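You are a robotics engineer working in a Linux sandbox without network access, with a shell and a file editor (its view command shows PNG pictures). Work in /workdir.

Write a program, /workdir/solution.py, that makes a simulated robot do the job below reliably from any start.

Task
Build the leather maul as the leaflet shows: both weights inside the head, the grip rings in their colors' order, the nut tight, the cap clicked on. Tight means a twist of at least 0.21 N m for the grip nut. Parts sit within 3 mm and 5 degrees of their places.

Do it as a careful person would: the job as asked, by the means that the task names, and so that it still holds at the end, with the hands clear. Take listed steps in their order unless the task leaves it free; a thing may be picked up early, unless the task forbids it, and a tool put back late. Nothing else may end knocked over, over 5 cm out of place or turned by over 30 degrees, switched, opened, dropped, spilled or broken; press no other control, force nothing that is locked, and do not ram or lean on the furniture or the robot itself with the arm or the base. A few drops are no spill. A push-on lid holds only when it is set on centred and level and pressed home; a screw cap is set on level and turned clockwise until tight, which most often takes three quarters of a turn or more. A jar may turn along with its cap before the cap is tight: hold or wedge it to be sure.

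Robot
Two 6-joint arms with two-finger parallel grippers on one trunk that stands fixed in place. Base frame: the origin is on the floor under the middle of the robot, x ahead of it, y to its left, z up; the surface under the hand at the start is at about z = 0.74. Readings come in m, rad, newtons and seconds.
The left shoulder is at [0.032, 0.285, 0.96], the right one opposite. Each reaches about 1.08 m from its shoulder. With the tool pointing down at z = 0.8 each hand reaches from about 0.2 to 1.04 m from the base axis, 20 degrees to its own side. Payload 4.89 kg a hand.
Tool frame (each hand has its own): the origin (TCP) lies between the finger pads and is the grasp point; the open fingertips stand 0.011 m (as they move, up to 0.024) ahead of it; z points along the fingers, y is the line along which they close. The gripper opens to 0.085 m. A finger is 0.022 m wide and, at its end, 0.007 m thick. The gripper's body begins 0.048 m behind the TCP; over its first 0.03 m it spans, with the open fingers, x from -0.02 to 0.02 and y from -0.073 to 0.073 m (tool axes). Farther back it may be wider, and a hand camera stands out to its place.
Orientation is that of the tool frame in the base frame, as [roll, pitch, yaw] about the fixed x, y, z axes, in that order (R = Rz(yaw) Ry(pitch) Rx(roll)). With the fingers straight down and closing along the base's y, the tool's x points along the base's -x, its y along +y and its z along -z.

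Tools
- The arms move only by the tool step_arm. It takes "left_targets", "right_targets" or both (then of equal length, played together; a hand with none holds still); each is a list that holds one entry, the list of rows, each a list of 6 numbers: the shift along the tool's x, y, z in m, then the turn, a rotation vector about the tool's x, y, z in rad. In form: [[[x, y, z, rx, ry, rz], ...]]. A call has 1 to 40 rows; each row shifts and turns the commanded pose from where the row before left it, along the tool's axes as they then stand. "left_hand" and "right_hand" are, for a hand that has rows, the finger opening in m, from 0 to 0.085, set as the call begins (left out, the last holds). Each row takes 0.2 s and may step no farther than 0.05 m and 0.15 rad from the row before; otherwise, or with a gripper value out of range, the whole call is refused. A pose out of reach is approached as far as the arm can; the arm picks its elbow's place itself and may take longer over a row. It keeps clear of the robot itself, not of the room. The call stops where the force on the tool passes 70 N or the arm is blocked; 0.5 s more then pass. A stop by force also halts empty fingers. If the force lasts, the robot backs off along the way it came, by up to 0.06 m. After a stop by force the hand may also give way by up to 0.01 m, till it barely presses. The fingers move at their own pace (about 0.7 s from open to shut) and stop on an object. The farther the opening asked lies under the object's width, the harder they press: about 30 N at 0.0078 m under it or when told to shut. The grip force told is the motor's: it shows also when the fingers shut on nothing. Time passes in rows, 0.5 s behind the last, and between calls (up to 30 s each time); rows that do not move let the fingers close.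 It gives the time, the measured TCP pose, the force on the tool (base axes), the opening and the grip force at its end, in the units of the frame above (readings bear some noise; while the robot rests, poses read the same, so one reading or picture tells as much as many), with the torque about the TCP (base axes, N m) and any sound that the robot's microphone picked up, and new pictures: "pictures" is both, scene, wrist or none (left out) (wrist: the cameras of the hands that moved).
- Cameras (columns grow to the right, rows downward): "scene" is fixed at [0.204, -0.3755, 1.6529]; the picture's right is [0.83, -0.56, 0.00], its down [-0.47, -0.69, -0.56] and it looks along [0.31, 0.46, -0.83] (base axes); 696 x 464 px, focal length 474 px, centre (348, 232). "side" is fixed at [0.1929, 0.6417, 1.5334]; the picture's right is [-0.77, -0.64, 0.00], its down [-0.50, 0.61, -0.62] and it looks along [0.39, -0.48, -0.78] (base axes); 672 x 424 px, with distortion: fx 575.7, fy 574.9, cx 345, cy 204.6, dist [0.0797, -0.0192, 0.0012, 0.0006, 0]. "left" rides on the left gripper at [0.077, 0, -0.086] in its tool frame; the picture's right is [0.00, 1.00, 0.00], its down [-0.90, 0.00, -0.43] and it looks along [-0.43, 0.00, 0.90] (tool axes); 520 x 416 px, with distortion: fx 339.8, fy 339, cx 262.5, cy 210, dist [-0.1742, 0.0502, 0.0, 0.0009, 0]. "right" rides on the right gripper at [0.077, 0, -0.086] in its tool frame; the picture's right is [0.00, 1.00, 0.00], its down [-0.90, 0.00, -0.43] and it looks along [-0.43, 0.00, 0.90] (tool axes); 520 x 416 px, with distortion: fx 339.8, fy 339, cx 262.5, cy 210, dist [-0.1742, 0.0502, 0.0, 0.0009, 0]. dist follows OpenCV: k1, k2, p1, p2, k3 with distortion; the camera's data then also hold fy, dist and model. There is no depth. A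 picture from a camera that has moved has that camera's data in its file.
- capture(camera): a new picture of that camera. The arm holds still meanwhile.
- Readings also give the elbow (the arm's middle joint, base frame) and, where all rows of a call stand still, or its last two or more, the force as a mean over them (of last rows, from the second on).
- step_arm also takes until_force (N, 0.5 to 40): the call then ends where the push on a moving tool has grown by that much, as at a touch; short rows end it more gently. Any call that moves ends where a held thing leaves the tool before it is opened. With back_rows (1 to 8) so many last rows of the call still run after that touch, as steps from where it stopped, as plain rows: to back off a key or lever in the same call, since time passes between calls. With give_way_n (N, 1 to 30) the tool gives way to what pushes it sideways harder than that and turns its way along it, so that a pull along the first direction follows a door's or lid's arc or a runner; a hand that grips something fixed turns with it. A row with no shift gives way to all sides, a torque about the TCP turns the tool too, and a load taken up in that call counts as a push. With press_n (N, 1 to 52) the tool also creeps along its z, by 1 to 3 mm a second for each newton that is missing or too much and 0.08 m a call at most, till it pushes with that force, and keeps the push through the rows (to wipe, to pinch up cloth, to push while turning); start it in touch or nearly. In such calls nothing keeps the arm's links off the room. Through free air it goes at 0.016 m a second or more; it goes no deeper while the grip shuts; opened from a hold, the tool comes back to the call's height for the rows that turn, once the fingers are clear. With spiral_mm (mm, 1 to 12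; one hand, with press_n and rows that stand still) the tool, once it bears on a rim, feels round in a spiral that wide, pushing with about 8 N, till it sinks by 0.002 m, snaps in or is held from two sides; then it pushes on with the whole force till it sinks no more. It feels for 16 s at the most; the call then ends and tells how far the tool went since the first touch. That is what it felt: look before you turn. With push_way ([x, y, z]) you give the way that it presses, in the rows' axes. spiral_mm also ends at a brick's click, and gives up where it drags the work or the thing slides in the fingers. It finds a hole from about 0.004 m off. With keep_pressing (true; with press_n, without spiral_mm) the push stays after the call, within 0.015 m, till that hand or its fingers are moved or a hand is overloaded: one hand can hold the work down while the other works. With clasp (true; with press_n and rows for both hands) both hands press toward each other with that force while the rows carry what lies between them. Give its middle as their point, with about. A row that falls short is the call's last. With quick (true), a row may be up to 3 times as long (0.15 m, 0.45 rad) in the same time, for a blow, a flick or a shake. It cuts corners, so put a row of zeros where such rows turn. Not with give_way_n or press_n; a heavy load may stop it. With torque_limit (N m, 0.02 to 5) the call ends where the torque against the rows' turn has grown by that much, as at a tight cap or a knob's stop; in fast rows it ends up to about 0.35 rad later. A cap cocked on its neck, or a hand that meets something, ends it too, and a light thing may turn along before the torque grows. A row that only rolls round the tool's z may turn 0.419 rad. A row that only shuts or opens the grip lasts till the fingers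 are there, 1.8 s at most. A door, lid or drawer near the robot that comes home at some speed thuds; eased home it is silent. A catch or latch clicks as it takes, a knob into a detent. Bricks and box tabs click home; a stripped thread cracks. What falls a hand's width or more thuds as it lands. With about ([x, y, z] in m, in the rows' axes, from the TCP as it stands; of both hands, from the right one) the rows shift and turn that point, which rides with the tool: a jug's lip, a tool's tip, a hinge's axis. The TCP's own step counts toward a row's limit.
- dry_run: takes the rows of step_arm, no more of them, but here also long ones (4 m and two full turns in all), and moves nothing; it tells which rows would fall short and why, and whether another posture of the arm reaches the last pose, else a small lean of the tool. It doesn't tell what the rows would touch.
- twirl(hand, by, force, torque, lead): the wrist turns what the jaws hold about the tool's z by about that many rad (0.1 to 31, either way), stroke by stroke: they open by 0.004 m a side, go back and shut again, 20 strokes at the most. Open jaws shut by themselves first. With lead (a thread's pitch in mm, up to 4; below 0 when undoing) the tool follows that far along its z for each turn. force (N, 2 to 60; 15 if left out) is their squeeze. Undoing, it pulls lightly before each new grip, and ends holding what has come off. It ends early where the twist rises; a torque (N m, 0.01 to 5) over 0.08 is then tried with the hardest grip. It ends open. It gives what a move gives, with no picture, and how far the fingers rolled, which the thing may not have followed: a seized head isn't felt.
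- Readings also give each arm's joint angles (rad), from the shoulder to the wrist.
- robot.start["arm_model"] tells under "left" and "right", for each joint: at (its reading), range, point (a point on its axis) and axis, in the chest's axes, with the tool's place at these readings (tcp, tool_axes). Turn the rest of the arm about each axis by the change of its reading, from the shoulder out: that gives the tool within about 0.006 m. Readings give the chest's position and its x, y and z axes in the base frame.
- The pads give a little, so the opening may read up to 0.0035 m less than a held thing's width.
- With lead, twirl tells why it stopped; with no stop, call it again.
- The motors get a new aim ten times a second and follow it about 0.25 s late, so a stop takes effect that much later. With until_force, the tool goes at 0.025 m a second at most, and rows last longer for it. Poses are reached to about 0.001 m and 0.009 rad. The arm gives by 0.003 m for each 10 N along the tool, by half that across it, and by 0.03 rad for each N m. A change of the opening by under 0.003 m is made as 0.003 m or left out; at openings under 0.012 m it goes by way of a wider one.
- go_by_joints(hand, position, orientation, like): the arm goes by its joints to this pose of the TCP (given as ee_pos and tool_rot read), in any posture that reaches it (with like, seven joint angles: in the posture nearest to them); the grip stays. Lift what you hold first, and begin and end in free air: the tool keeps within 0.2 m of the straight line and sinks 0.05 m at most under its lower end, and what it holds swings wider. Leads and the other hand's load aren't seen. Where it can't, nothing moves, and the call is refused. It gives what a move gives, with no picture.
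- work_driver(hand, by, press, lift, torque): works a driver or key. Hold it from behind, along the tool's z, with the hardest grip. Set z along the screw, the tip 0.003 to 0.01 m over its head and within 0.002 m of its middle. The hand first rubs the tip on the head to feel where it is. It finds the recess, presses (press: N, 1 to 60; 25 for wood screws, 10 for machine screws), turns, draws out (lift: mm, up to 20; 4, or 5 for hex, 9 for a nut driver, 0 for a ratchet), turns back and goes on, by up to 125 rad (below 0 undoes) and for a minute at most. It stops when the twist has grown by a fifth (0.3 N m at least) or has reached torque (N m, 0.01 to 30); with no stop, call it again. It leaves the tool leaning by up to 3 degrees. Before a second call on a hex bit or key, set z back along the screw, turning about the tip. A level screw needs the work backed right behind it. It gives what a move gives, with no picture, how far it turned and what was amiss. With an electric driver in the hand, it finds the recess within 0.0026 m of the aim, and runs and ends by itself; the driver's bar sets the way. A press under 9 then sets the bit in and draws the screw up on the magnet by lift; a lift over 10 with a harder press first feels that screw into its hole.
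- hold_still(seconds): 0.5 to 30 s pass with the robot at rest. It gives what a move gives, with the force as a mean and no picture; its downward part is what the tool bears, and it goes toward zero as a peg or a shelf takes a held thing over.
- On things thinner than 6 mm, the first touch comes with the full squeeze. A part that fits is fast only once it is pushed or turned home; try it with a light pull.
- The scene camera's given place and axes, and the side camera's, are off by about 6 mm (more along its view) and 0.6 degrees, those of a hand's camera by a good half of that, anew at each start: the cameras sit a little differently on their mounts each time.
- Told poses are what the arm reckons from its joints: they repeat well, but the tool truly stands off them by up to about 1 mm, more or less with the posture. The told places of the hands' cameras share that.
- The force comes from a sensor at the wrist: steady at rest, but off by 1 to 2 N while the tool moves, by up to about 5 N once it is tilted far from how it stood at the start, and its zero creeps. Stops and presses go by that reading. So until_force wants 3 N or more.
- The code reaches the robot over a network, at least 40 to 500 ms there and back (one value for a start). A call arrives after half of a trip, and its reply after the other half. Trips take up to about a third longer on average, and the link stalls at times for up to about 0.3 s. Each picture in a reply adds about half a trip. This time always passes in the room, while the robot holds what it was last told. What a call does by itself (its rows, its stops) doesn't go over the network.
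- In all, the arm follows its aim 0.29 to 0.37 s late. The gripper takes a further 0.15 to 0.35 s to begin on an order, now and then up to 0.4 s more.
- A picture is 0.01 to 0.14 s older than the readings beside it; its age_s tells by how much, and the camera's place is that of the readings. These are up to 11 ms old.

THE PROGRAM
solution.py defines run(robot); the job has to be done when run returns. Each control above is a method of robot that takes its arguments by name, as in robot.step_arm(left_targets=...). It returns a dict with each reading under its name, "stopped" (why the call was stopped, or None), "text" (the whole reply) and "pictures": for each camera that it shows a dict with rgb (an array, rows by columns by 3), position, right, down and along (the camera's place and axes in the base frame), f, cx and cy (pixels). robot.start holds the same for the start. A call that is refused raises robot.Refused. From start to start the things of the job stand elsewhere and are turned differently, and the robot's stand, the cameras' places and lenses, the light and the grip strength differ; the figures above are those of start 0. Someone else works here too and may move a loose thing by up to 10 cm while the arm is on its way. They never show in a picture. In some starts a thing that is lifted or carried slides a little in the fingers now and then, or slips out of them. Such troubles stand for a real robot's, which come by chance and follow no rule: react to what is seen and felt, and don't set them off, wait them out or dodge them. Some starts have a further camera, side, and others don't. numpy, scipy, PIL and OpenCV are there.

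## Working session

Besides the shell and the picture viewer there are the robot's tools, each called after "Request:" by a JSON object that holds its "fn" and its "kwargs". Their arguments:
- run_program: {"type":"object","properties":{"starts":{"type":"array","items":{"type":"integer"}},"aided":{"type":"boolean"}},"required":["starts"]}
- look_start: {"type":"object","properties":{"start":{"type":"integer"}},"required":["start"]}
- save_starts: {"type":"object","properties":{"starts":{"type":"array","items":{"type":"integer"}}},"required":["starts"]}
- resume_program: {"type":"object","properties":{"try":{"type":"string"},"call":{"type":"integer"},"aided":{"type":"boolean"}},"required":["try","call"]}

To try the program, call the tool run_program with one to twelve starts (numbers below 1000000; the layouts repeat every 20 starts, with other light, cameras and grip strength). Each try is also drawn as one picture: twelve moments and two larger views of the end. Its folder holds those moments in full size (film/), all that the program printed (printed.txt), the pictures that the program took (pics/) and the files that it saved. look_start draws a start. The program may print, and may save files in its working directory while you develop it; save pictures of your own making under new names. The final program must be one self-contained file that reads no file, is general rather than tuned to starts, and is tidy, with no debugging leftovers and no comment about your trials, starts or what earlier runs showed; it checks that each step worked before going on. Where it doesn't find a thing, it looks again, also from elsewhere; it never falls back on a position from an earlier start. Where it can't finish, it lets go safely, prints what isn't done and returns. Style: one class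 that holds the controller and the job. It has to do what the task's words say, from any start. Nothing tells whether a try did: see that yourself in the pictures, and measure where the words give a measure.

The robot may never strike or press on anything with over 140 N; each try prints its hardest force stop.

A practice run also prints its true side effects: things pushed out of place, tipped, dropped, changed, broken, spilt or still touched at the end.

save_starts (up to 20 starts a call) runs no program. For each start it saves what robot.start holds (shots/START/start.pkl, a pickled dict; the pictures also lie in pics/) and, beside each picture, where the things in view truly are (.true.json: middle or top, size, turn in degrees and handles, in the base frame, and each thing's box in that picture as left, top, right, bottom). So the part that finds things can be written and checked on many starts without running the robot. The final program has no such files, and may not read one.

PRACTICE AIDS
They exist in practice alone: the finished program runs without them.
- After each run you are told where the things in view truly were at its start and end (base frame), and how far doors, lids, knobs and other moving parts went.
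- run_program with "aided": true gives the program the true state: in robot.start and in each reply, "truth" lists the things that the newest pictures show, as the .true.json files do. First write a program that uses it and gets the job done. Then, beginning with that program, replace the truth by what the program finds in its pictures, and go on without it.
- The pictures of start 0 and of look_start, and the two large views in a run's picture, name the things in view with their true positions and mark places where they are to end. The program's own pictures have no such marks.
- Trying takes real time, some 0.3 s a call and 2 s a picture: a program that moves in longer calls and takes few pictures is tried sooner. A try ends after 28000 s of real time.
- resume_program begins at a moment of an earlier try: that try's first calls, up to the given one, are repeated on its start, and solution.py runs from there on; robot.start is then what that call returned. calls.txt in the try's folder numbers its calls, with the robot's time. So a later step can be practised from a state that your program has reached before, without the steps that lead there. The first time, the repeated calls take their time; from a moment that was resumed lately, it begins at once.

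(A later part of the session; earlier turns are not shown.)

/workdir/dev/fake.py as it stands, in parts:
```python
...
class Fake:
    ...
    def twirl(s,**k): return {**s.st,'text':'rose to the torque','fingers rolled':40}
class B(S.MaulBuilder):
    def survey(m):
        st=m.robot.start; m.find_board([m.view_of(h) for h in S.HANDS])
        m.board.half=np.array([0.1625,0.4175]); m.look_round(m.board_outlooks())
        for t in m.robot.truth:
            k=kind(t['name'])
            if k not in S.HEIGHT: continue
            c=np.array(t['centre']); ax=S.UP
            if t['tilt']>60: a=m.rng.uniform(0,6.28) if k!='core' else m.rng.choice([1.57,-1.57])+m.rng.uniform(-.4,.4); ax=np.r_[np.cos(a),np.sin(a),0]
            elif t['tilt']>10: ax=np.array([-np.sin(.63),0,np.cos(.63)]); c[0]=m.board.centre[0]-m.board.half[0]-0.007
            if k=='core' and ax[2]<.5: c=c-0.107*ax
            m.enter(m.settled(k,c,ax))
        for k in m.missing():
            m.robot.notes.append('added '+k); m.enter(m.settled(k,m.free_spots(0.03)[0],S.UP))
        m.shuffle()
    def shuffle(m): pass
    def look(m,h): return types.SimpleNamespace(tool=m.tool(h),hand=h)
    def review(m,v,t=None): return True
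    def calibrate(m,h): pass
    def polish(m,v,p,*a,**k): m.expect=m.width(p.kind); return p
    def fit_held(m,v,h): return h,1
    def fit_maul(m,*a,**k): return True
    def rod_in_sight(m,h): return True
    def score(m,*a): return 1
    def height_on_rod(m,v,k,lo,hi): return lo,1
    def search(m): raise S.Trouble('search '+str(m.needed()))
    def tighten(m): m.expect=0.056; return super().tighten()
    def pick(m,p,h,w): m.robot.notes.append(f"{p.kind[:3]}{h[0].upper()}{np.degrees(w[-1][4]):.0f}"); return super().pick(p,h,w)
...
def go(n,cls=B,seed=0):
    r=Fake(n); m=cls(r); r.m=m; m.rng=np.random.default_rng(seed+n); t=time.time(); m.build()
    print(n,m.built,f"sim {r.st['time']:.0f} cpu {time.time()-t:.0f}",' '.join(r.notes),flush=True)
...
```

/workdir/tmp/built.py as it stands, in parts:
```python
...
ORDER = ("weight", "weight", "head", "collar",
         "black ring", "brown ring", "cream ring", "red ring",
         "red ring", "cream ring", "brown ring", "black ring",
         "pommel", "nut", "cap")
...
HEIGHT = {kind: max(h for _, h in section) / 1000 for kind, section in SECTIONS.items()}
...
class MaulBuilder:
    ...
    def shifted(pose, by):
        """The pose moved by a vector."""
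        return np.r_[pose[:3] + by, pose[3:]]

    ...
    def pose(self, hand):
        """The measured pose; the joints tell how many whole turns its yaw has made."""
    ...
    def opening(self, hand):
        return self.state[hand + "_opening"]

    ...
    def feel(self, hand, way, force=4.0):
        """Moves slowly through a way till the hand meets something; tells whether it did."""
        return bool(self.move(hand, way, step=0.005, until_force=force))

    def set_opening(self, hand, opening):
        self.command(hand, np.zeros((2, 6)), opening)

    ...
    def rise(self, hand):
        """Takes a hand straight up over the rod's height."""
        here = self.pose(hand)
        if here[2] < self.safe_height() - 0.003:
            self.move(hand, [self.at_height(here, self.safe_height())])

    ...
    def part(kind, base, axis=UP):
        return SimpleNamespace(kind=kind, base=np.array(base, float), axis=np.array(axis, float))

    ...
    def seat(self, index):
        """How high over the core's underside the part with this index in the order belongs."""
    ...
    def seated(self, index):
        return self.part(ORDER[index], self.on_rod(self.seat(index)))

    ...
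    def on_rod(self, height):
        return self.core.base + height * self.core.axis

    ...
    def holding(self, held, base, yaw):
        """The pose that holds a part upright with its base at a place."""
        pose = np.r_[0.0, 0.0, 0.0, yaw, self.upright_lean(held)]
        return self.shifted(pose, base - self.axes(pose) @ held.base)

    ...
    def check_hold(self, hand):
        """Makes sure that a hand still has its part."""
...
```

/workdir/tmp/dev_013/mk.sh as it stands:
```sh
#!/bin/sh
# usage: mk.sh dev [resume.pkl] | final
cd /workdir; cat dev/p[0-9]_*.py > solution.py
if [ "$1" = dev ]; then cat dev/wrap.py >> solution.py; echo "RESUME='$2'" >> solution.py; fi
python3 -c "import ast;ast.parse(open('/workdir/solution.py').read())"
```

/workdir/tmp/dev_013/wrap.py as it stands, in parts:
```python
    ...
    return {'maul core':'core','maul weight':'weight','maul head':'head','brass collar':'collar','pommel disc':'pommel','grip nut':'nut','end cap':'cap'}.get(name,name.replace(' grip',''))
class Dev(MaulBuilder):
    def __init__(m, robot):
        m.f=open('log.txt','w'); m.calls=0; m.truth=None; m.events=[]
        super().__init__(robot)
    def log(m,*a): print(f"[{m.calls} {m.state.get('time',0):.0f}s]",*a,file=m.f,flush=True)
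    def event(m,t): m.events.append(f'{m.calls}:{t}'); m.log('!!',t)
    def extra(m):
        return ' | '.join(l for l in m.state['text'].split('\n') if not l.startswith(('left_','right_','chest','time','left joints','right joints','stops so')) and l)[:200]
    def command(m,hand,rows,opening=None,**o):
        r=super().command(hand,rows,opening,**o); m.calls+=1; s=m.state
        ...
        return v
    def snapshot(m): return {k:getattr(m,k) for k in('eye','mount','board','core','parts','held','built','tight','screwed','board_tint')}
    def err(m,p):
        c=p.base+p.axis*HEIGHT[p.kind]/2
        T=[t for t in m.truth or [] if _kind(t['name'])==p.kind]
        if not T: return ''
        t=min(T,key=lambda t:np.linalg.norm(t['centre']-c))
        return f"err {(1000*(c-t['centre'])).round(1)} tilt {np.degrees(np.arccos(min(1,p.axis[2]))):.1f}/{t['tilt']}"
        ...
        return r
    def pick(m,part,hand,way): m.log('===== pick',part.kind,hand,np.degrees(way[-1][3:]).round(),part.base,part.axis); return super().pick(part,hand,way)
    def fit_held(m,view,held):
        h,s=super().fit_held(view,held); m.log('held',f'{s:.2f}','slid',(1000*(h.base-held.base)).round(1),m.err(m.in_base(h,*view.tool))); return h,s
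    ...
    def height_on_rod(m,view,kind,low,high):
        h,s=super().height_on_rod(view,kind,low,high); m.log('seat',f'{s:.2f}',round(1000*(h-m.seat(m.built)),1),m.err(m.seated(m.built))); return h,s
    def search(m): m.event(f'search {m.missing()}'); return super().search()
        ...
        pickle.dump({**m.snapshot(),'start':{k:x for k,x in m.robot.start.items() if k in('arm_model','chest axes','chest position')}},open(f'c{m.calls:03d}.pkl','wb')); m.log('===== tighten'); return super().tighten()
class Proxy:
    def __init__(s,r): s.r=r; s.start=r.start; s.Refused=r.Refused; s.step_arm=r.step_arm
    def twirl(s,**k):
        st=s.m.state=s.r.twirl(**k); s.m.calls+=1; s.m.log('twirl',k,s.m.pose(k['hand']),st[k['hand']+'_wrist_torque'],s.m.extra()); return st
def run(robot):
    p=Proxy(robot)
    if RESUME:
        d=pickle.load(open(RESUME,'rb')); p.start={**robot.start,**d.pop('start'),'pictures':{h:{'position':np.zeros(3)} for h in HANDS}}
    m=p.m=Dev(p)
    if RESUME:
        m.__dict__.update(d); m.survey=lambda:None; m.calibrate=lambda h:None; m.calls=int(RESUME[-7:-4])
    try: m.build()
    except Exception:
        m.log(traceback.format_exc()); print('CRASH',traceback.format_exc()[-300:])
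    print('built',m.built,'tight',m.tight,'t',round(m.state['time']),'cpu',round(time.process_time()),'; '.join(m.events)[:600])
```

```bash
cd /workdir; python3 - <<'E'
def edit(p,*pairs):
    s=open(p).read()
    for a,b in pairs:
        assert s.count(a)==1,(p,a,s.count(a)); s=s.replace(a,b)
    open(p,'w').write(s)
edit('dev/wrap.py',
 ("'tight','screwed',","'tight','nut_height',"),
 ("s.step_arm=r.step_arm","s.step_arm=r.step_arm; s.hold_still=r.hold_still"),
 ("        st=s.m.state=s.r.twirl(**k);","        try: st=s.m.state=s.r.twirl(**k)\n        except s.Refused as e: s.m.event('twirl refused '+str(e)); s.m.calls+=1; raise\n       "),
 ("m.log('seat',f'{s:.2f}',round(1000*(h-m.seat(m.built)),1),m.err(m.seated(m.built)))","m.log('seat',kind,f'{s:.2f}',round(1000*(h-m.seat(m.built)),1),round(h,4),m.err(m.part(kind,m.on_rod(h))))"),
 ("class Proxy:",'''    def survey(m):
        super().survey(); m.layout=min(CORES,key=lambda n:np.linalg.norm(CORES[n]-m.core.base[:2])) if m.core is not None and m.core.axis[2]>0.9 else 7
        m.todo=list(TESTS.get(m.layout,[]))
    todo=[]
    def due(m,what):
        if (what,m.built) in m.todo: m.todo.remove((what,m.built)); m.event(f'TEST {what} {ORDER[m.built]}'); return True
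    def misplace(m): m.core.base=m.core.base+[0.05,-0.06,0]
    def lose(m,hand): m.set_opening(hand,m.opening(hand)+0.012); m.set_opening(hand,0.0); m.check_hold(hand)
    def aim(m,hand):
        if m.due('before'): m.misplace()
        r=super().aim(hand)
        if m.due('after'): m.misplace()
        if m.due('drop'): m.lose(hand)
        if m.due('tip'):
            m.feel(hand,[m.holding(m.held[hand],m.on_rod(HEIGHT['core']+z),r[0][3]) for z in (0.03,0.005,-0.006)]); m.lose(hand)
        return r
    def pick(m,part,hand,way):
        m.log('===== pick',part.kind,hand,np.degrees(way[-1][3:]).round(),part.base,part.axis); super().pick(part,hand,way)
        if m.due('carry'): m.rise(hand); m.go(hand,[m.shifted(m.pose(hand),0.4*np.r_[(m.core.base-part.base)[:2],0])]); m.lose(hand)
    def plan_hold(m):
        if m.due('hold'): m.misplace()
        return super().plan_hold()
    def take_step(m):
        if m.built>=STOP.get(getattr(m,'layout',None),99): raise KeyboardInterrupt
        return super().take_step()
class Proxy:'''),
 ("    def pick(m,part,hand,way): m.log('===== pick',part.kind,hand,np.degrees(way[-1][3:]).round(),part.base,part.axis); return super().pick(part,hand,way)\n",""),
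 ("    except Exception:","    except KeyboardInterrupt: pass\n    except Exception:"),
 ("[:600])","[:900])"),
 ("class Dev(","CORES="+open('tmp/cores.txt').read()+"\nclass Dev("))
s=open('dev/mk.sh').read().replace("cat dev/wrap.py >>","cat dev/wrap.py dev/tests.py >>"); open('dev/mk.sh','w').write(s)
E
cat > dev/tests.py <<'E'
STOP={}
TESTS={0:[('before',0),('tip',7)],1:[('after',1),('drop',13)],6:[('before',6),('carry',14)],9:[('drop',0),('drop',12)],
       16:[('drop',2),('hold',14)],17:[('drop',3),('drop',8),('after',10)],18:[('tip',1),('tip',13)],19:[('drop',4),('tip',14)]}
E
sh dev/mk.sh dev; grep -n -A3 "def twirl(s" solution.py; OMP_NUM_THREADS=1 python3 dev/fake.py 3; python3 -m pyflakes tmp/built.py 2>&1 | head
```

```text
1499:    def twirl(self, hand):
1500-        """Gives the nut two turns at most; tells the twist that it resisted with, or 0 if it ran free."""
1501-        try:
1502-            self.call(self.robot.twirl, hand=hand, by=4 * np.pi, force=15, torque=NUT_TORQUE, lead=THREAD_LEAD_MM)
--
1666:    def twirl(s,**k):
1667-        try: st=s.m.state=s.r.twirl(**k)
1668-        except s.Refused as e: s.m.event('twirl refused '+str(e)); s.m.calls+=1; raise
1669-        s.m.calls+=1; s.m.log('twirl',k,s.m.pose(k['hand']),st[k['hand']+'_wrist_torque'],s.m.extra()); return st
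3 15 sim 419 cpu 23 weiL53 weiL53 heaL53 colL53 blaR53 broR53 creR0 redR0 redR0 creR0 broL15 blaR0 pomL0 nutL0 capL0
python3.13: No module named pyflakes
```

Request:
{"fn": "run_program", "kwargs": {"starts": [40,41,46,49,56,57,58,59,45,47,54,44], "aided": true}}

```text
start 40: the program ran to its end; ended at 907 s after 294 calls; force stops 0; side effects: none; picture: runs/015_start40/film.png
truly, at the start (base frame, m): maul core middle [0.495, -0.071, 0.863], turned -81.0 degrees; maul weight middle [0.554, 0.135, 0.762], turned -6.0 degrees; maul weight middle [0.539, 0.306, 0.762], turned -35.0 degrees; maul head middle [0.542, 0.423, 0.782], turned 48.0 degrees; brass collar middle [0.585, 0.063, 0.757], turned 27.0 degrees; black grip ring middle [0.741, 0.043, 0.759], turned -74.0 degrees; brown grip ring middle [0.58, -0.229, 0.759], turned -127.0 degrees; cream grip ring middle [0.751, -0.228, 0.759], turned -105.0 degrees; red grip ring middle [0.557, 0.187, 0.759], turned 98.0 degrees; red grip ring middle [0.71, -0.149, 0.759], turned 24.0 degrees; cream grip ring middle [0.585, -0.091, 0.759], turned -90.0 degrees; brown grip ring middle [0.657, 0.073, 0.759], turned -118.0 degrees; black grip ring middle [0.578, -0.29, 0.759], turned -71.0 degrees; pommel disc middle [0.742, 0.098, 0.757], turned 88.0 degrees; grip nut middle [0.659, 0.156, 0.759], turned 160.0 degrees; end cap middle [0.594, 0.274, 0.76], turned -128.0 degrees
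truly, at the end (base frame, m): maul core middle [0.497, -0.069, 0.863], turned -81.0 degrees; maul weight middle [0.498, -0.069, 0.77], turned 9.0 degrees; maul weight middle [0.497, -0.069, 0.79], turned 25.0 degrees; maul head middle [0.498, -0.069, 0.79], turned 82.0 degrees; brass collar middle [0.497, -0.069, 0.825], turned 57.0 degrees; black grip ring middle [0.497, -0.069, 0.837], turned -45.0 degrees; brown grip ring middle [0.497, -0.069, 0.917], turned -127.0 degrees; cream grip ring middle [0.497, -0.069, 0.904], turned -105.0 degrees; red grip ring middle [0.498, -0.069, 0.877], turned 105.0 degrees; red grip ring middle [0.498, -0.069, 0.89], turned 20.0 degrees; cream grip ring middle [0.498, -0.069, 0.864], turned -75.0 degrees; brown grip ring middle [0.498, -0.069, 0.85], turned -105.0 degrees; black grip ring middle [0.497, -0.069, 0.931], turned -71.0 degrees; pommel disc middle [0.497, -0.069, 0.943], turned 112.0 degrees; grip nut middle [0.497, -0.069, 0.955], turned 111.0 degrees; end cap middle [0.497, -0.069, 0.973], turned -139.0 degrees
built 15 tight True t 907 cpu 67 top 0.7523; 26:TEST before weight; 63:jam head at 0.048; 134:TEST tip red ring; 138:TROUBLE the red ring slipped out of the fingers; 139:search ['red ring']; 210:TROUBLE the pommel could not be brought to the rod; 210:set down pommel

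start 41: the program ran to its end; ended at 659 s after 270 calls; force stops 0; side effects: maul nut on the floor; picture: runs/015_start41/film.png
truly, at the start (base frame, m): maul core middle [0.511, 0.051, 0.863], turned -177.0 degrees; maul weight middle [0.525, -0.036, 0.762], turned 103.0 degrees; maul weight middle [0.495, 0.255, 0.762], turned 173.0 degrees; maul head middle [0.564, 0.355, 0.782], turned 68.0 degrees; brass collar middle [0.671, 0.198, 0.757], turned -169.0 degrees; black grip ring middle [0.596, 0.076, 0.759], turned -25.0 degrees; brown grip ring middle [0.552, -0.361, 0.759], turned 102.0 degrees; cream grip ring middle [0.696, -0.359, 0.759], turned -151.0 degrees; red grip ring middle [0.567, -0.155, 0.759], turned 76.0 degrees; red grip ring middle [0.649, -0.243, 0.759], turned 165.0 degrees; cream grip ring middle [0.519, -0.092, 0.759], turned -99.0 degrees; brown grip ring middle [0.754, -0.11, 0.759], turned 30.0 degrees; black grip ring middle [0.612, -0.303, 0.759], turned 149.0 degrees; pommel disc middle [0.709, 0.104, 0.757], turned -64.0 degrees; grip nut middle [0.663, 0.256, 0.759], turned -48.0 degrees; end cap middle [0.744, 0.011, 0.76], turned -141.0 degrees
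truly, at the end (base frame, m): maul core middle [0.513, 0.05, 0.863], turned -177.0 degrees; maul weight middle [0.513, 0.05, 0.77], turned 73.0 degrees; maul weight middle [0.513, 0.05, 0.79], turned -141.0 degrees; maul head middle [0.513, 0.05, 0.79], turned 98.0 degrees; brass collar middle [0.513, 0.05, 0.825], turned 147.0 degrees; black grip ring middle [0.513, 0.05, 0.837], turned -69.0 degrees; brown grip ring middle [0.513, 0.05, 0.85], turned 57.0 degrees; cream grip ring middle [0.513, 0.05, 0.863], turned -155.0 degrees; red grip ring middle [0.513, 0.05, 0.89], turned 75.0 degrees; red grip ring middle [0.513, 0.05, 0.877], turned 166.0 degrees; cream grip ring middle [0.513, 0.05, 0.904], turned -100.0 degrees; brown grip ring middle [0.513, 0.05, 0.917], turned 30.0 degrees; black grip ring middle [0.513, 0.05, 0.931], turned 149.0 degrees; pommel disc middle [0.513, 0.05, 0.942], turned -63.0 degrees; grip nut middle [0.098, 1.863, 0.014], turned 87.0 degrees; end cap middle [0.702, -0.023, 0.76], turned -156.0 degrees
Not finished: no hand can take the nut. Still to do: nut, cap, tightening the nut.
built 13 tight False t 659 cpu 88 top 0.7522; 41:TEST after weight; 45:rod not in sight; 225:TEST drop nut; 226:heard: thud; 227:heard: thud; 228:heard: thud, thud, thud; 228:TROUBLE the nut slipped out of the fingers; 228:search ['nut']; 233:TROUBLE no hand can take the nut; 233:search ['nut']; 240:gone ['nut']; 240:TROUBLE the nut is no longer where it was; 241:search ['nut']; 252:set down cap; 257:TROUBLE no hand can take the nut; 257:search ['nut']; 264:gone ['nut']; 264:TROUBLE the nut is no longer where it was; 265:search ['nut']; 270:TROUBLE no hand can take the nut

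start 46: the program ran to its end; ended at 934 s after 324 calls; force stops 0; side effects: none; picture: runs/015_start46/film.png
truly, at the start (base frame, m): maul core middle [0.583, 0.134, 0.863], turned 163.0 degrees; maul weight middle [0.56, 0.217, 0.762], turned 32.0 degrees; maul weight middle [0.538, 0.271, 0.762], turned -138.0 degrees; maul head middle [0.562, 0.365, 0.782], turned -49.0 degrees; brass collar middle [0.783, 0.198, 0.757], turned -105.0 degrees; black grip ring middle [0.745, -0.158, 0.759], turned -95.0 degrees; brown grip ring middle [0.567, -0.215, 0.759], turned 53.0 degrees; cream grip ring middle [0.708, -0.237, 0.759], turned 40.0 degrees; red grip ring middle [0.547, -0.112, 0.759], turned -130.0 degrees; red grip ring middle [0.709, -0.351, 0.759], turned 25.0 degrees; cream grip ring middle [0.604, -0.126, 0.759], turned -13.0 degrees; brown grip ring middle [0.829, -0.044, 0.759], turned -85.0 degrees; black grip ring middle [0.654, -0.313, 0.759], turned -101.0 degrees; pommel disc middle [0.802, 0.097, 0.757], turned -56.0 degrees; grip nut middle [0.726, 0.106, 0.759], turned -112.0 degrees; end cap middle [0.71, -0.022, 0.76], turned 103.0 degrees
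truly, at the end (base frame, m): maul core middle [0.585, 0.135, 0.863], turned 162.0 degrees; maul weight middle [0.584, 0.135, 0.77], turned 61.0 degrees; maul weight middle [0.585, 0.135, 0.79], turned -131.0 degrees; maul head middle [0.585, 0.135, 0.79], turned -20.0 degrees; brass collar middle [0.585, 0.135, 0.825], turned -137.0 degrees; black grip ring middle [0.585, 0.135, 0.931], turned -112.0 degrees; brown grip ring middle [0.585, 0.135, 0.85], turned 28.0 degrees; cream grip ring middle [0.585, 0.135, 0.864], turned 38.0 degrees; red grip ring middle [0.585, 0.135, 0.891], turned -134.0 degrees; red grip ring middle [0.585, 0.135, 0.877], turned 21.0 degrees; cream grip ring middle [0.585, 0.135, 0.904], turned -17.0 degrees; brown grip ring middle [0.585, 0.135, 0.917], turned -146.0 degrees; black grip ring middle [0.585, 0.135, 0.837], turned -116.0 degrees; pommel disc middle [0.585, 0.135, 0.943], turned -73.0 degrees; grip nut middle [0.585, 0.135, 0.955], turned -148.0 degrees; end cap middle [0.585, 0.135, 0.973], turned 106.0 degrees
built 15 tight True t 934 cpu 105 top 0.7518; 41:TROUBLE the weight slipped out of the fingers; 42:search ['weight']; 46:gone ['pommel']; 48:gone ['pommel']; 61:search ['pommel']; 105:jam black ring at 0.087; 129:TEST before cream ring; 216:gone ['pommel']; 216:TROUBLE the pommel is no longer where it was; 217:search ['pommel']; 222:TROUBLE no hand can take the pommel; 222:search ['pommel']; 298:TEST carry cap; 301:heard: thud; 303:TROUBLE the cap slipped out of the fingers; 303:search ['cap']

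start 49: the program ran to its end; ended at 907 s after 322 calls; force stops 0; side effects: none; picture: runs/015_start49/film.png
truly, at the start (base frame, m): maul core middle [0.591, -0.048, 0.863], turned 134.0 degrees; maul weight middle [0.563, 0.063, 0.762], turned -38.0 degrees; maul weight middle [0.6, 0.269, 0.762], turned 6.0 degrees; maul head middle [0.619, 0.381, 0.782], turned -33.0 degrees; brass collar middle [0.719, 0.086, 0.757], turned -35.0 degrees; black grip ring middle [0.635, 0.135, 0.759], turned 111.0 degrees; brown grip ring middle [0.678, -0.284, 0.759], turned -83.0 degrees; cream grip ring middle [0.73, -0.27, 0.759], turned -176.0 degrees; red grip ring middle [0.564, 0.162, 0.759], turned 81.0 degrees; red grip ring middle [0.76, -0.325, 0.759], turned -115.0 degrees; cream grip ring middle [0.539, -0.139, 0.759], turned 144.0 degrees; brown grip ring middle [0.7, -0.036, 0.759], turned 84.0 degrees; black grip ring middle [0.662, -0.363, 0.759], turned -13.0 degrees; pommel disc middle [0.824, 0.073, 0.757], turned -113.0 degrees; grip nut middle [0.699, 0.22, 0.759], turned -19.0 degrees; end cap middle [0.823, 0.182, 0.76], turned 85.0 degrees
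truly, at the end (base frame, m): maul core middle [0.592, -0.05, 0.863], turned 134.0 degrees; maul weight middle [0.592, -0.05, 0.77], turned -67.0 degrees; maul weight middle [0.592, -0.05, 0.79], turned 62.0 degrees; maul head middle [0.592, -0.05, 0.79], turned 27.0 degrees; brass collar middle [0.592, -0.05, 0.825], turned -50.0 degrees; black grip ring middle [0.592, -0.05, 0.931], turned 110.0 degrees; brown grip ring middle [0.592, -0.05, 0.85], turned -59.0 degrees; cream grip ring middle [0.592, -0.05, 0.864], turned -168.0 degrees; red grip ring middle [0.592, -0.05, 0.891], turned 78.0 degrees; red grip ring middle [0.592, -0.05, 0.877], turned -119.0 degrees; cream grip ring middle [0.592, -0.05, 0.904], turned 146.0 degrees; brown grip ring middle [0.592, -0.05, 0.917], turned 83.0 degrees; black grip ring middle [0.592, -0.05, 0.837], turned -29.0 degrees; pommel disc middle [0.592, -0.05, 0.943], turned -136.0 degrees; grip nut middle [0.592, -0.05, 0.955], turned -56.0 degrees; end cap middle [0.592, -0.05, 0.973], turned 85.0 degrees
built 15 tight True t 907 cpu 90 top 0.7513; 27:TEST drop weight; 28:heard: thud; 30:TROUBLE the weight slipped out of the fingers; 30:search ['weight']; 120:jam brown ring at 0.097; 222:TROUBLE the pommel could not be brought to the rod; 222:set down pommel; 233:TEST drop pommel; 234:heard: thud; 236:TROUBLE the pommel slipped out of the fingers; 236:search ['pommel']

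start 56: the program ran to its end; ended at 759 s after 220 calls; force stops 0; side effects: maul head on the floor; picture: runs/015_start56/film.png
truly, at the start (base frame, m): maul core middle [0.577, -0.091, 0.863], turned -81.0 degrees; maul weight middle [0.563, 0.064, 0.762], turned 177.0 degrees; maul weight middle [0.609, 0.096, 0.762], turned -169.0 degrees; maul head middle [0.681, 0.261, 0.782], turned 12.0 degrees; brass collar middle [0.687, 0.001, 0.757], turned -163.0 degrees; black grip ring middle [0.76, -0.081, 0.759], turned 54.0 degrees; brown grip ring middle [0.579, -0.409, 0.759], turned -163.0 degrees; cream grip ring middle [0.763, -0.395, 0.759], turned -62.0 degrees; red grip ring middle [0.591, -0.195, 0.759], turned 47.0 degrees; red grip ring middle [0.737, -0.337, 0.759], turned -114.0 degrees; cream grip ring middle [0.581, -0.304, 0.759], turned 123.0 degrees; brown grip ring middle [0.823, -0.073, 0.759], turned 107.0 degrees; black grip ring middle [0.593, -0.499, 0.759], turned 69.0 degrees; pommel disc middle [0.71, 0.105, 0.757], turned -90.0 degrees; grip nut middle [0.716, -0.173, 0.759], turned 99.0 degrees; end cap middle [0.802, 0.084, 0.76], turned -157.0 degrees
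truly, at the end (base frame, m): maul core middle [0.577, -0.091, 0.863], turned -81.0 degrees; maul weight middle [0.577, -0.091, 0.77], turned 161.0 degrees; maul weight middle [0.577, -0.091, 0.79], turned -64.0 degrees; maul head middle [0.511, 0.746, 0.028], turned 169.0 degrees; brass collar middle [0.687, 0.001, 0.757], turned -163.0 degrees; black grip ring middle [0.76, -0.081, 0.759], turned 54.0 degrees; brown grip ring middle [0.579, -0.409, 0.759], turned -163.0 degrees; cream grip ring middle [0.763, -0.395, 0.759], turned -62.0 degrees; red grip ring middle [0.591, -0.195, 0.759], turned 47.0 degrees; red grip ring middle [0.737, -0.337, 0.759], turned -114.0 degrees; cream grip ring middle [0.581, -0.304, 0.759], turned 123.0 degrees; brown grip ring middle [0.823, -0.073, 0.759], turned 107.0 degrees; black grip ring middle [0.593, -0.499, 0.759], turned 69.0 degrees; pommel disc middle [0.71, 0.105, 0.757], turned -90.0 degrees; grip nut middle [0.716, -0.173, 0.759], turned 99.0 degrees; end cap middle [0.802, 0.084, 0.76], turned -157.0 degrees
Not finished: the head is not to be found. Still to do: head, collar, black ring, brown ring, cream ring, red ring, red ring, cream ring, brown ring, black ring, pommel, nut, cap, tightening the nut.
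built 2 tight False t 759 cpu 259 top 0.7525; 56:TEST drop head; 57:heard: thud; 58:heard: thud, thud, thud; 59:TROUBLE the head slipped out of the fingers; 59:search ['head']; 89:TROUBLE the head is not to be found; 89:search ['head']; 115:TROUBLE the head is not to be found; 115:search ['head']; 141:TROUBLE the head is not to be found; 141:search ['head']; 167:TROUBLE the head is not to be found; 167:search ['head']; 193:TROUBLE the head is not to be found; 193:search ['head']; 219:TROUBLE the head is not to be found

start 57: the program did not end by itself; ended at 615 s after 251 calls; force stops 0; side effects: maul ring1 is still touched; picture: runs/015_start57/film.png
truly, at the start (base frame, m): maul core middle [0.533, -0.003, 0.863], turned -146.0 degrees; maul weight middle [0.52, -0.123, 0.762], turned -75.0 degrees; maul weight middle [0.552, 0.139, 0.762], turned -169.0 degrees; maul head middle [0.506, 0.238, 0.782], turned -144.0 degrees; brass collar middle [0.746, -0.145, 0.757], turned 124.0 degrees; black grip ring middle [0.741, 0.049, 0.759], turned 63.0 degrees; brown grip ring middle [0.558, -0.356, 0.759], turned 99.0 degrees; cream grip ring middle [0.657, -0.452, 0.759], turned -74.0 degrees; red grip ring middle [0.496, 0.111, 0.759], turned -112.0 degrees; red grip ring middle [0.659, -0.396, 0.759], turned -3.0 degrees; cream grip ring middle [0.497, -0.21, 0.759], turned 5.0 degrees; brown grip ring middle [0.762, -0.214, 0.759], turned 102.0 degrees; black grip ring middle [0.524, -0.304, 0.759], turned 0.0 degrees; pommel disc middle [0.674, -0.157, 0.757], turned -142.0 degrees; grip nut middle [0.619, 0.106, 0.759], turned -160.0 degrees; end cap middle [0.62, 0.033, 0.76], turned -120.0 degrees
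truly, at the end (base frame, m): maul core middle [0.533, -0.002, 0.863], turned -146.0 degrees; maul weight middle [0.533, -0.002, 0.79], turned -105.0 degrees; maul weight middle [0.533, -0.002, 0.77], turned -124.0 degrees; maul head middle [0.533, -0.003, 0.79], turned 116.0 degrees; brass collar middle [0.533, -0.003, 0.825], turned 10.0 degrees; black grip ring middle [0.496, -0.11, 0.759], turned 43.0 degrees; brown grip ring middle [0.595, -0.063, 1.011], turned 99.0 degrees; cream grip ring middle [0.533, -0.003, 0.864], turned -96.0 degrees; red grip ring middle [0.533, -0.002, 0.877], turned -107.0 degrees; red grip ring middle [0.533, -0.003, 0.891], turned -172.0 degrees; cream grip ring middle [0.533, -0.003, 0.904], turned 6.0 degrees; brown grip ring middle [0.533, -0.003, 0.85], turned 87.0 degrees; black grip ring middle [0.533, -0.002, 0.837], turned 45.0 degrees; pommel disc middle [0.674, -0.157, 0.757], turned -142.0 degrees; grip nut middle [0.619, 0.106, 0.759], turned -160.0 degrees; end cap middle [0.62, 0.033, 0.76], turned -120.0 degrees

start 58: the program ran to its end; ended at 410 s after 128 calls; force stops 0; side effects: none; picture: runs/015_start58/film.png
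truly, at the start (base frame, m): maul core middle [0.536, -0.052, 0.863], turned -14.0 degrees; maul weight middle [0.526, 0.121, 0.762], turned -131.0 degrees; maul weight middle [0.506, 0.18, 0.762], turned 1.0 degrees; maul head middle [0.612, 0.307, 0.782], turned -33.0 degrees; brass collar middle [0.685, 0.114, 0.757], turned 76.0 degrees; black grip ring middle [0.703, -0.231, 0.759], turned 4.0 degrees; brown grip ring middle [0.5, -0.365, 0.759], turned -81.0 degrees; cream grip ring middle [0.759, -0.294, 0.759], turned -63.0 degrees; red grip ring middle [0.561, -0.126, 0.759], turned 77.0 degrees; red grip ring middle [0.693, -0.334, 0.759], turned -112.0 degrees; cream grip ring middle [0.491, -0.233, 0.759], turned 136.0 degrees; brown grip ring middle [0.644, -0.081, 0.759], turned 10.0 degrees; black grip ring middle [0.499, -0.3, 0.759], turned 34.0 degrees; pommel disc middle [0.611, 0.088, 0.757], turned -138.0 degrees; grip nut middle [0.742, -0.104, 0.759], turned -175.0 degrees; end cap middle [0.764, 0.126, 0.76], turned 2.0 degrees
truly, at the end (base frame, m): maul core middle [0.536, -0.051, 0.863], turned -14.0 degrees; maul weight middle [0.536, -0.051, 0.79], turned -133.0 degrees; maul weight middle [0.536, -0.05, 0.77], turned -8.0 degrees; maul head middle [0.612, 0.307, 0.782], turned -33.0 degrees; brass collar middle [0.685, 0.114, 0.757], turned 76.0 degrees; black grip ring middle [0.703, -0.231, 0.759], turned 4.0 degrees; brown grip ring middle [0.5, -0.365, 0.759], turned -81.0 degrees; cream grip ring middle [0.759, -0.294, 0.759], turned -63.0 degrees; red grip ring middle [0.561, -0.126, 0.759], turned 77.0 degrees; red grip ring middle [0.693, -0.334, 0.759], turned -112.0 degrees; cream grip ring middle [0.491, -0.233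, 0.759], turned 136.0 degrees; brown grip ring middle [0.644, -0.081, 0.759], turned 10.0 degrees; black grip ring middle [0.499, -0.3, 0.759], turned 34.0 degrees; pommel disc middle [0.611, 0.088, 0.757], turned -138.0 degrees; grip nut middle [0.742, -0.104, 0.759], turned -175.0 degrees; end cap middle [0.732, 0.004, 0.76], turned 18.0 degrees
Not finished: no hand can take the weight. Still to do: weight, head, collar, black ring, brown ring, cream ring, red ring, red ring, cream ring, brown ring, black ring, pommel, nut, cap, tightening the nut.
built 1 tight False t 410 cpu 84 top 0.7521; 41:TEST tip weight; 43:heard: thud; 45:TROUBLE the weight slipped out of the fingers; 46:search ['weight']; 51:TROUBLE no hand can take the weight; 51:search ['weight']; 72:gone ['weight']; 72:TROUBLE the weight is no longer where it was; 73:search ['weight']; 84:set down cap; 89:TROUBLE no hand can take the weight; 89:search ['weight']; 109:gone ['weight']; 109:TROUBLE the weight is no longer where it was; 110:search ['weight']; 128:TROUBLE no hand can take the weight

start 59: the program ran to its end; ended at 909 s after 313 calls; force stops 0; side effects: none; picture: runs/015_start59/film.png
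truly, at the start (base frame, m): maul core middle [0.639, -0.052, 0.863], turned -90.0 degrees; maul weight middle [0.605, 0.161, 0.762], turned 87.0 degrees; maul weight middle [0.685, 0.209, 0.762], turned -37.0 degrees; maul head middle [0.613, 0.318, 0.782], turned 14.0 degrees; brass collar middle [0.767, -0.089, 0.757], turned -175.0 degrees; black grip ring middle [0.877, 0.025, 0.759], turned -14.0 degrees; brown grip ring middle [0.582, -0.317, 0.759], turned -63.0 degrees; cream grip ring middle [0.786, -0.344, 0.759], turned 88.0 degrees; red grip ring middle [0.656, -0.136, 0.759], turned 85.0 degrees; red grip ring middle [0.788, -0.263, 0.759], turned -153.0 degrees; cream grip ring middle [0.587, -0.151, 0.759], turned 121.0 degrees; brown grip ring middle [0.807, -0.003, 0.759], turned 87.0 degrees; black grip ring middle [0.712, -0.289, 0.759], turned -72.0 degrees; pommel disc middle [0.703, 0.062, 0.757], turned 53.0 degrees; grip nut middle [0.867, 0.12, 0.759], turned -38.0 degrees; end cap middle [0.885, -0.026, 0.76], turned 131.0 degrees
truly, at the end (base frame, m): maul core middle [0.64, -0.051, 0.863], turned -89.0 degrees; maul weight middle [0.64, -0.051, 0.77], turned 147.0 degrees; maul weight middle [0.64, -0.051, 0.79], turned -7.0 degrees; maul head middle [0.64, -0.051, 0.79], turned 45.0 degrees; brass collar middle [0.639, -0.051, 0.825], turned -174.0 degrees; black grip ring middle [0.639, -0.051, 0.837], turned 29.0 degrees; brown grip ring middle [0.639, -0.051, 0.917], turned -63.0 degrees; cream grip ring middle [0.639, -0.051, 0.864], turned 104.0 degrees; red grip ring middle [0.639, -0.051, 0.877], turned 104.0 degrees; red grip ring middle [0.639, -0.051, 0.89], turned -147.0 degrees; cream grip ring middle [0.639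, -0.051, 0.904], turned 123.0 degrees; brown grip ring middle [0.639, -0.051, 0.85], turned 104.0 degrees; black grip ring middle [0.64, -0.051, 0.931], turned -52.0 degrees; pommel disc middle [0.64, -0.051, 0.943], turned 54.0 degrees; grip nut middle [0.64, -0.051, 0.955], turned -52.0 degrees; end cap middle [0.64, -0.051, 0.973], turned 86.0 degrees
built 15 tight True t 909 cpu 93 top 0.7516; 86:TEST drop black ring; 87:heard: thud; 89:TROUBLE the black ring slipped out of the fingers; 89:search ['black ring']; 104:jam black ring at 0.089; 228:gone ['cap']; 240:search ['cap']; 289:set down cap; 302:TEST tip cap

start 45: the program ran to its end; ended at 840 s after 292 calls; force stops 0; side effects: none; picture: runs/015_start45/film.png
truly, at the start (base frame, m): maul core middle [0.596, -0.092, 0.863], turned 170.0 degrees; maul weight middle [0.577, -0.008, 0.762], turned -7.0 degrees; maul weight middle [0.574, 0.168, 0.762], turned 63.0 degrees; maul head middle [0.606, 0.311, 0.782], turned 75.0 degrees; brass collar middle [0.698, -0.062, 0.757], turned 93.0 degrees; black grip ring middle [0.67, 0.101, 0.759], turned 124.0 degrees; brown grip ring middle [0.573, -0.427, 0.759], turned 131.0 degrees; cream grip ring middle [0.763, -0.288, 0.759], turned 135.0 degrees; red grip ring middle [0.522, -0.209, 0.755], turned -50.0 degrees; red grip ring middle [0.712, -0.441, 0.759], turned -83.0 degrees; cream grip ring middle [0.62, -0.268, 0.759], turned -83.0 degrees; brown grip ring middle [0.827, 0.029, 0.759], turned -81.0 degrees; black grip ring middle [0.628, -0.354, 0.759], turned 83.0 degrees; pommel disc middle [0.729, 0.004, 0.757], turned -115.0 degrees; grip nut middle [0.696, -0.179, 0.759], turned -81.0 degrees; end cap middle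 [0.746, -0.115, 0.76], turned 122.0 degrees
truly, at the end (base frame, m): maul core middle [0.598, -0.093, 0.863], turned 170.0 degrees; maul weight middle [0.598, -0.094, 0.77], turned 24.0 degrees; maul weight middle [0.598, -0.094, 0.79], turned 94.0 degrees; maul head middle [0.598, -0.094, 0.79], turned 121.0 degrees; brass collar middle [0.598, -0.093, 0.825], turned 92.0 degrees; black grip ring middle [0.598, -0.094, 0.931], turned 139.0 degrees; brown grip ring middle [0.598, -0.094, 0.85], turned 102.0 degrees; cream grip ring middle [0.598, -0.094, 0.904], turned 135.0 degrees; red grip ring middle [0.598, -0.094, 0.89], turned -150.0 degrees; red grip ring middle [0.598, -0.094, 0.877], turned -80.0 degrees; cream grip ring middle [0.598, -0.094, 0.863], turned -64.0 degrees; brown grip ring middle [0.598, -0.094, 0.917], turned -20.0 degrees; black grip ring middle [0.598, -0.094, 0.837], turned 53.0 degrees; pommel disc middle [0.598, -0.094, 0.942], turned -101.0 degrees; grip nut middle [0.598, -0.093, 0.955], turned -161.0 degrees; end cap middle [0.598, -0.093, 0.973], turned 122.0 degrees
built 15 tight True t 840 cpu 71 top 0.7518; 142:set down red ring

start 47: the program ran to its end; ended at 944 s after 312 calls; force stops 0; side effects: none; picture: runs/015_start47/film.png
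truly, at the start (base frame, m): maul core middle [0.44, -0.143, 0.756], turned -102.0 degrees; maul weight middle [0.656, 0.102, 0.762], turned -136.0 degrees; maul weight middle [0.642, 0.216, 0.762], turned -90.0 degrees; maul head middle [0.726, 0.355, 0.782], turned 97.0 degrees; brass collar middle [0.756, -0.026, 0.757], turned -88.0 degrees; black grip ring middle [0.816, 0.148, 0.759], turned -149.0 degrees; brown grip ring middle [0.644, -0.262, 0.759], turned 123.0 degrees; cream grip ring middle [0.789, -0.376, 0.759], turned -127.0 degrees; red grip ring middle [0.597, 0.121, 0.759], turned -79.0 degrees; red grip ring middle [0.814, -0.284, 0.759], turned 17.0 degrees; cream grip ring middle [0.68, -0.056, 0.759], turned -158.0 degrees; brown grip ring middle [0.866, -0.172, 0.759], turned -47.0 degrees; black grip ring middle [0.698, -0.401, 0.759], turned 151.0 degrees; pommel disc middle [0.722, 0.051, 0.757], turned -156.0 degrees; grip nut middle [0.738, 0.199, 0.759], turned -138.0 degrees; end cap middle [0.812, -0.12, 0.76], turned 129.0 degrees
truly, at the end (base frame, m): maul core middle [0.716, -0.174, 0.863], turned -105.0 degrees; maul weight middle [0.716, -0.174, 0.77], turned -107.0 degrees; maul weight middle [0.716, -0.174, 0.79], turned -45.0 degrees; maul head middle [0.716, -0.174, 0.79], turned 127.0 degrees; brass collar middle [0.716, -0.174, 0.825], turned -103.0 degrees; black grip ring middle [0.716, -0.174, 0.931], turned -119.0 degrees; brown grip ring middle [0.716, -0.174, 0.85], turned 91.0 degrees; cream grip ring middle [0.716, -0.174, 0.864], turned -143.0 degrees; red grip ring middle [0.716, -0.174, 0.877], turned 0.0 degrees; red grip ring middle [0.716, -0.174, 0.891], turned 13.0 degrees; cream grip ring middle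 [0.716, -0.174, 0.904], turned -164.0 degrees; brown grip ring middle [0.716, -0.174, 0.917], turned -46.0 degrees; black grip ring middle [0.715, -0.173, 0.837], turned -146.0 degrees; pommel disc middle [0.716, -0.174, 0.943], turned -157.0 degrees; grip nut middle [0.716, -0.174, 0.955], turned -104.0 degrees; end cap middle [0.716, -0.174, 0.973], turned 144.0 degrees
built 15 tight True t 944 cpu 134 top 0.7509; 23:set down core; 98:jam black ring at 0.088; 199:TROUBLE the black ring could not be brought to the rod; 199:set down black ring; 292:set down cap

start 54: the program ran to its end; ended at 875 s after 289 calls; force stops 0; side effects: none; picture: runs/015_start54/film.png
truly, at the start (base frame, m): maul core middle [0.56, 0.024, 0.863], turned -54.0 degrees; maul weight middle [0.604, 0.095, 0.762], turned 79.0 degrees; maul weight middle [0.503, 0.212, 0.754], turned 93.0 degrees; maul head middle [0.557, 0.298, 0.782], turned -173.0 degrees; brass collar middle [0.764, 0.125, 0.757], turned 117.0 degrees; black grip ring middle [0.691, 0.063, 0.759], turned -40.0 degrees; brown grip ring middle [0.626, -0.332, 0.759], turned -90.0 degrees; cream grip ring middle [0.764, -0.239, 0.759], turned 154.0 degrees; red grip ring middle [0.624, 0.159, 0.759], turned 39.0 degrees; red grip ring middle [0.744, -0.392, 0.759], turned -78.0 degrees; cream grip ring middle [0.606, -0.184, 0.759], turned -11.0 degrees; brown grip ring middle [0.758, -0.172, 0.759], turned -11.0 degrees; black grip ring middle [0.641, -0.413, 0.759], turned -59.0 degrees; pommel disc middle [0.814, 0.188, 0.757], turned 5.0 degrees; grip nut middle [0.705, 0.002, 0.759], turned -6.0 degrees; end cap middle [0.753, -0.047, 0.76], turned 89.0 degrees
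truly, at the end (base frame, m): maul core middle [0.559, 0.019, 0.863], turned -55.0 degrees; maul weight middle [0.559, 0.019, 0.77], turned 64.0 degrees; maul weight middle [0.559, 0.019, 0.79], turned -151.0 degrees; maul head middle [0.559, 0.019, 0.79], turned 126.0 degrees; brass collar middle [0.559, 0.02, 0.825], turned 102.0 degrees; black grip ring middle [0.559, 0.019, 0.931], turned -42.0 degrees; brown grip ring middle [0.559, 0.019, 0.85], turned -136.0 degrees; cream grip ring middle [0.559, 0.019, 0.904], turned 154.0 degrees; red grip ring middle [0.559, 0.019, 0.89], turned 40.0 degrees; red grip ring middle [0.559, 0.019, 0.877], turned -80.0 degrees; cream grip ring middle [0.559, 0.02, 0.864], turned -9.0 degrees; brown grip ring middle [0.559, 0.019, 0.917], turned -12.0 degrees; black grip ring middle [0.559, 0.019, 0.837], turned -96.0 degrees; pommel disc middle [0.559, 0.019, 0.943], turned 5.0 degrees; grip nut middle [0.559, 0.019, 0.955], turned -71.0 degrees; end cap middle [0.559, 0.019, 0.973], turned 104.0 degrees
built 15 tight True t 875 cpu 80 top 0.7523; 39:set down weight

start 44: the program ran to its end; ended at 891 s after 301 calls; force stops 0; side effects: none; picture: runs/015_start44/film.png
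truly, at the start (base frame, m): maul core middle [0.632, -0.011, 0.863], turned 26.0 degrees; maul weight middle [0.625, 0.067, 0.762], turned 55.0 degrees; maul weight middle [0.586, 0.249, 0.762], turned 28.0 degrees; maul head middle [0.653, 0.352, 0.782], turned -104.0 degrees; brass collar middle [0.727, 0.253, 0.757], turned -56.0 degrees; black grip ring middle [0.714, 0.093, 0.759], turned 143.0 degrees; brown grip ring middle [0.523, -0.224, 0.755], turned -17.0 degrees; cream grip ring middle [0.717, -0.334, 0.759], turned -8.0 degrees; red grip ring middle [0.563, -0.098, 0.759], turned 16.0 degrees; red grip ring middle [0.725, -0.228, 0.759], turned 96.0 degrees; cream grip ring middle [0.555, -0.153, 0.759], turned -76.0 degrees; brown grip ring middle [0.762, -0.053, 0.759], turned -52.0 degrees; black grip ring middle [0.585, -0.34, 0.759], turned 51.0 degrees; pommel disc middle [0.712, 0.015, 0.757], turned -32.0 degrees; grip nut middle [0.791, 0.138, 0.759], turned 81.0 degrees; end cap middle [0.828, 0.016, 0.76], turned -65.0 degrees
truly, at the end (base frame, m): maul core middle [0.635, -0.01, 0.863], turned 26.0 degrees; maul weight middle [0.636, -0.01, 0.79], turned 71.0 degrees; maul weight middle [0.636, -0.01, 0.77], turned 103.0 degrees; maul head middle [0.635, -0.01, 0.79], turned -74.0 degrees; brass collar middle [0.635, -0.01, 0.825], turned -56.0 degrees; black grip ring middle [0.635, -0.01, 0.837], turned 143.0 degrees; brown grip ring middle [0.635, -0.01, 0.917], turned 151.0 degrees; cream grip ring middle [0.635, -0.01, 0.864], turned 28.0 degrees; red grip ring middle [0.635, -0.01, 0.877], turned 9.0 degrees; red grip ring middle [0.635, -0.01, 0.89], turned 99.0 degrees; cream grip ring middle [0.635, -0.01, 0.904],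 turned -75.0 degrees; brown grip ring middle [0.635, -0.01, 0.85], turned -37.0 degrees; black grip ring middle [0.635, -0.01, 0.931], turned 47.0 degrees; pommel disc middle [0.635, -0.01, 0.943], turned -17.0 degrees; grip nut middle [0.635, -0.01, 0.955], turned 35.0 degrees; end cap middle [0.635, -0.01, 0.973], turned 25.0 degrees
built 15 tight True t 891 cpu 81 top 0.7522; 172:set down brown ring; 280:set down cap
```

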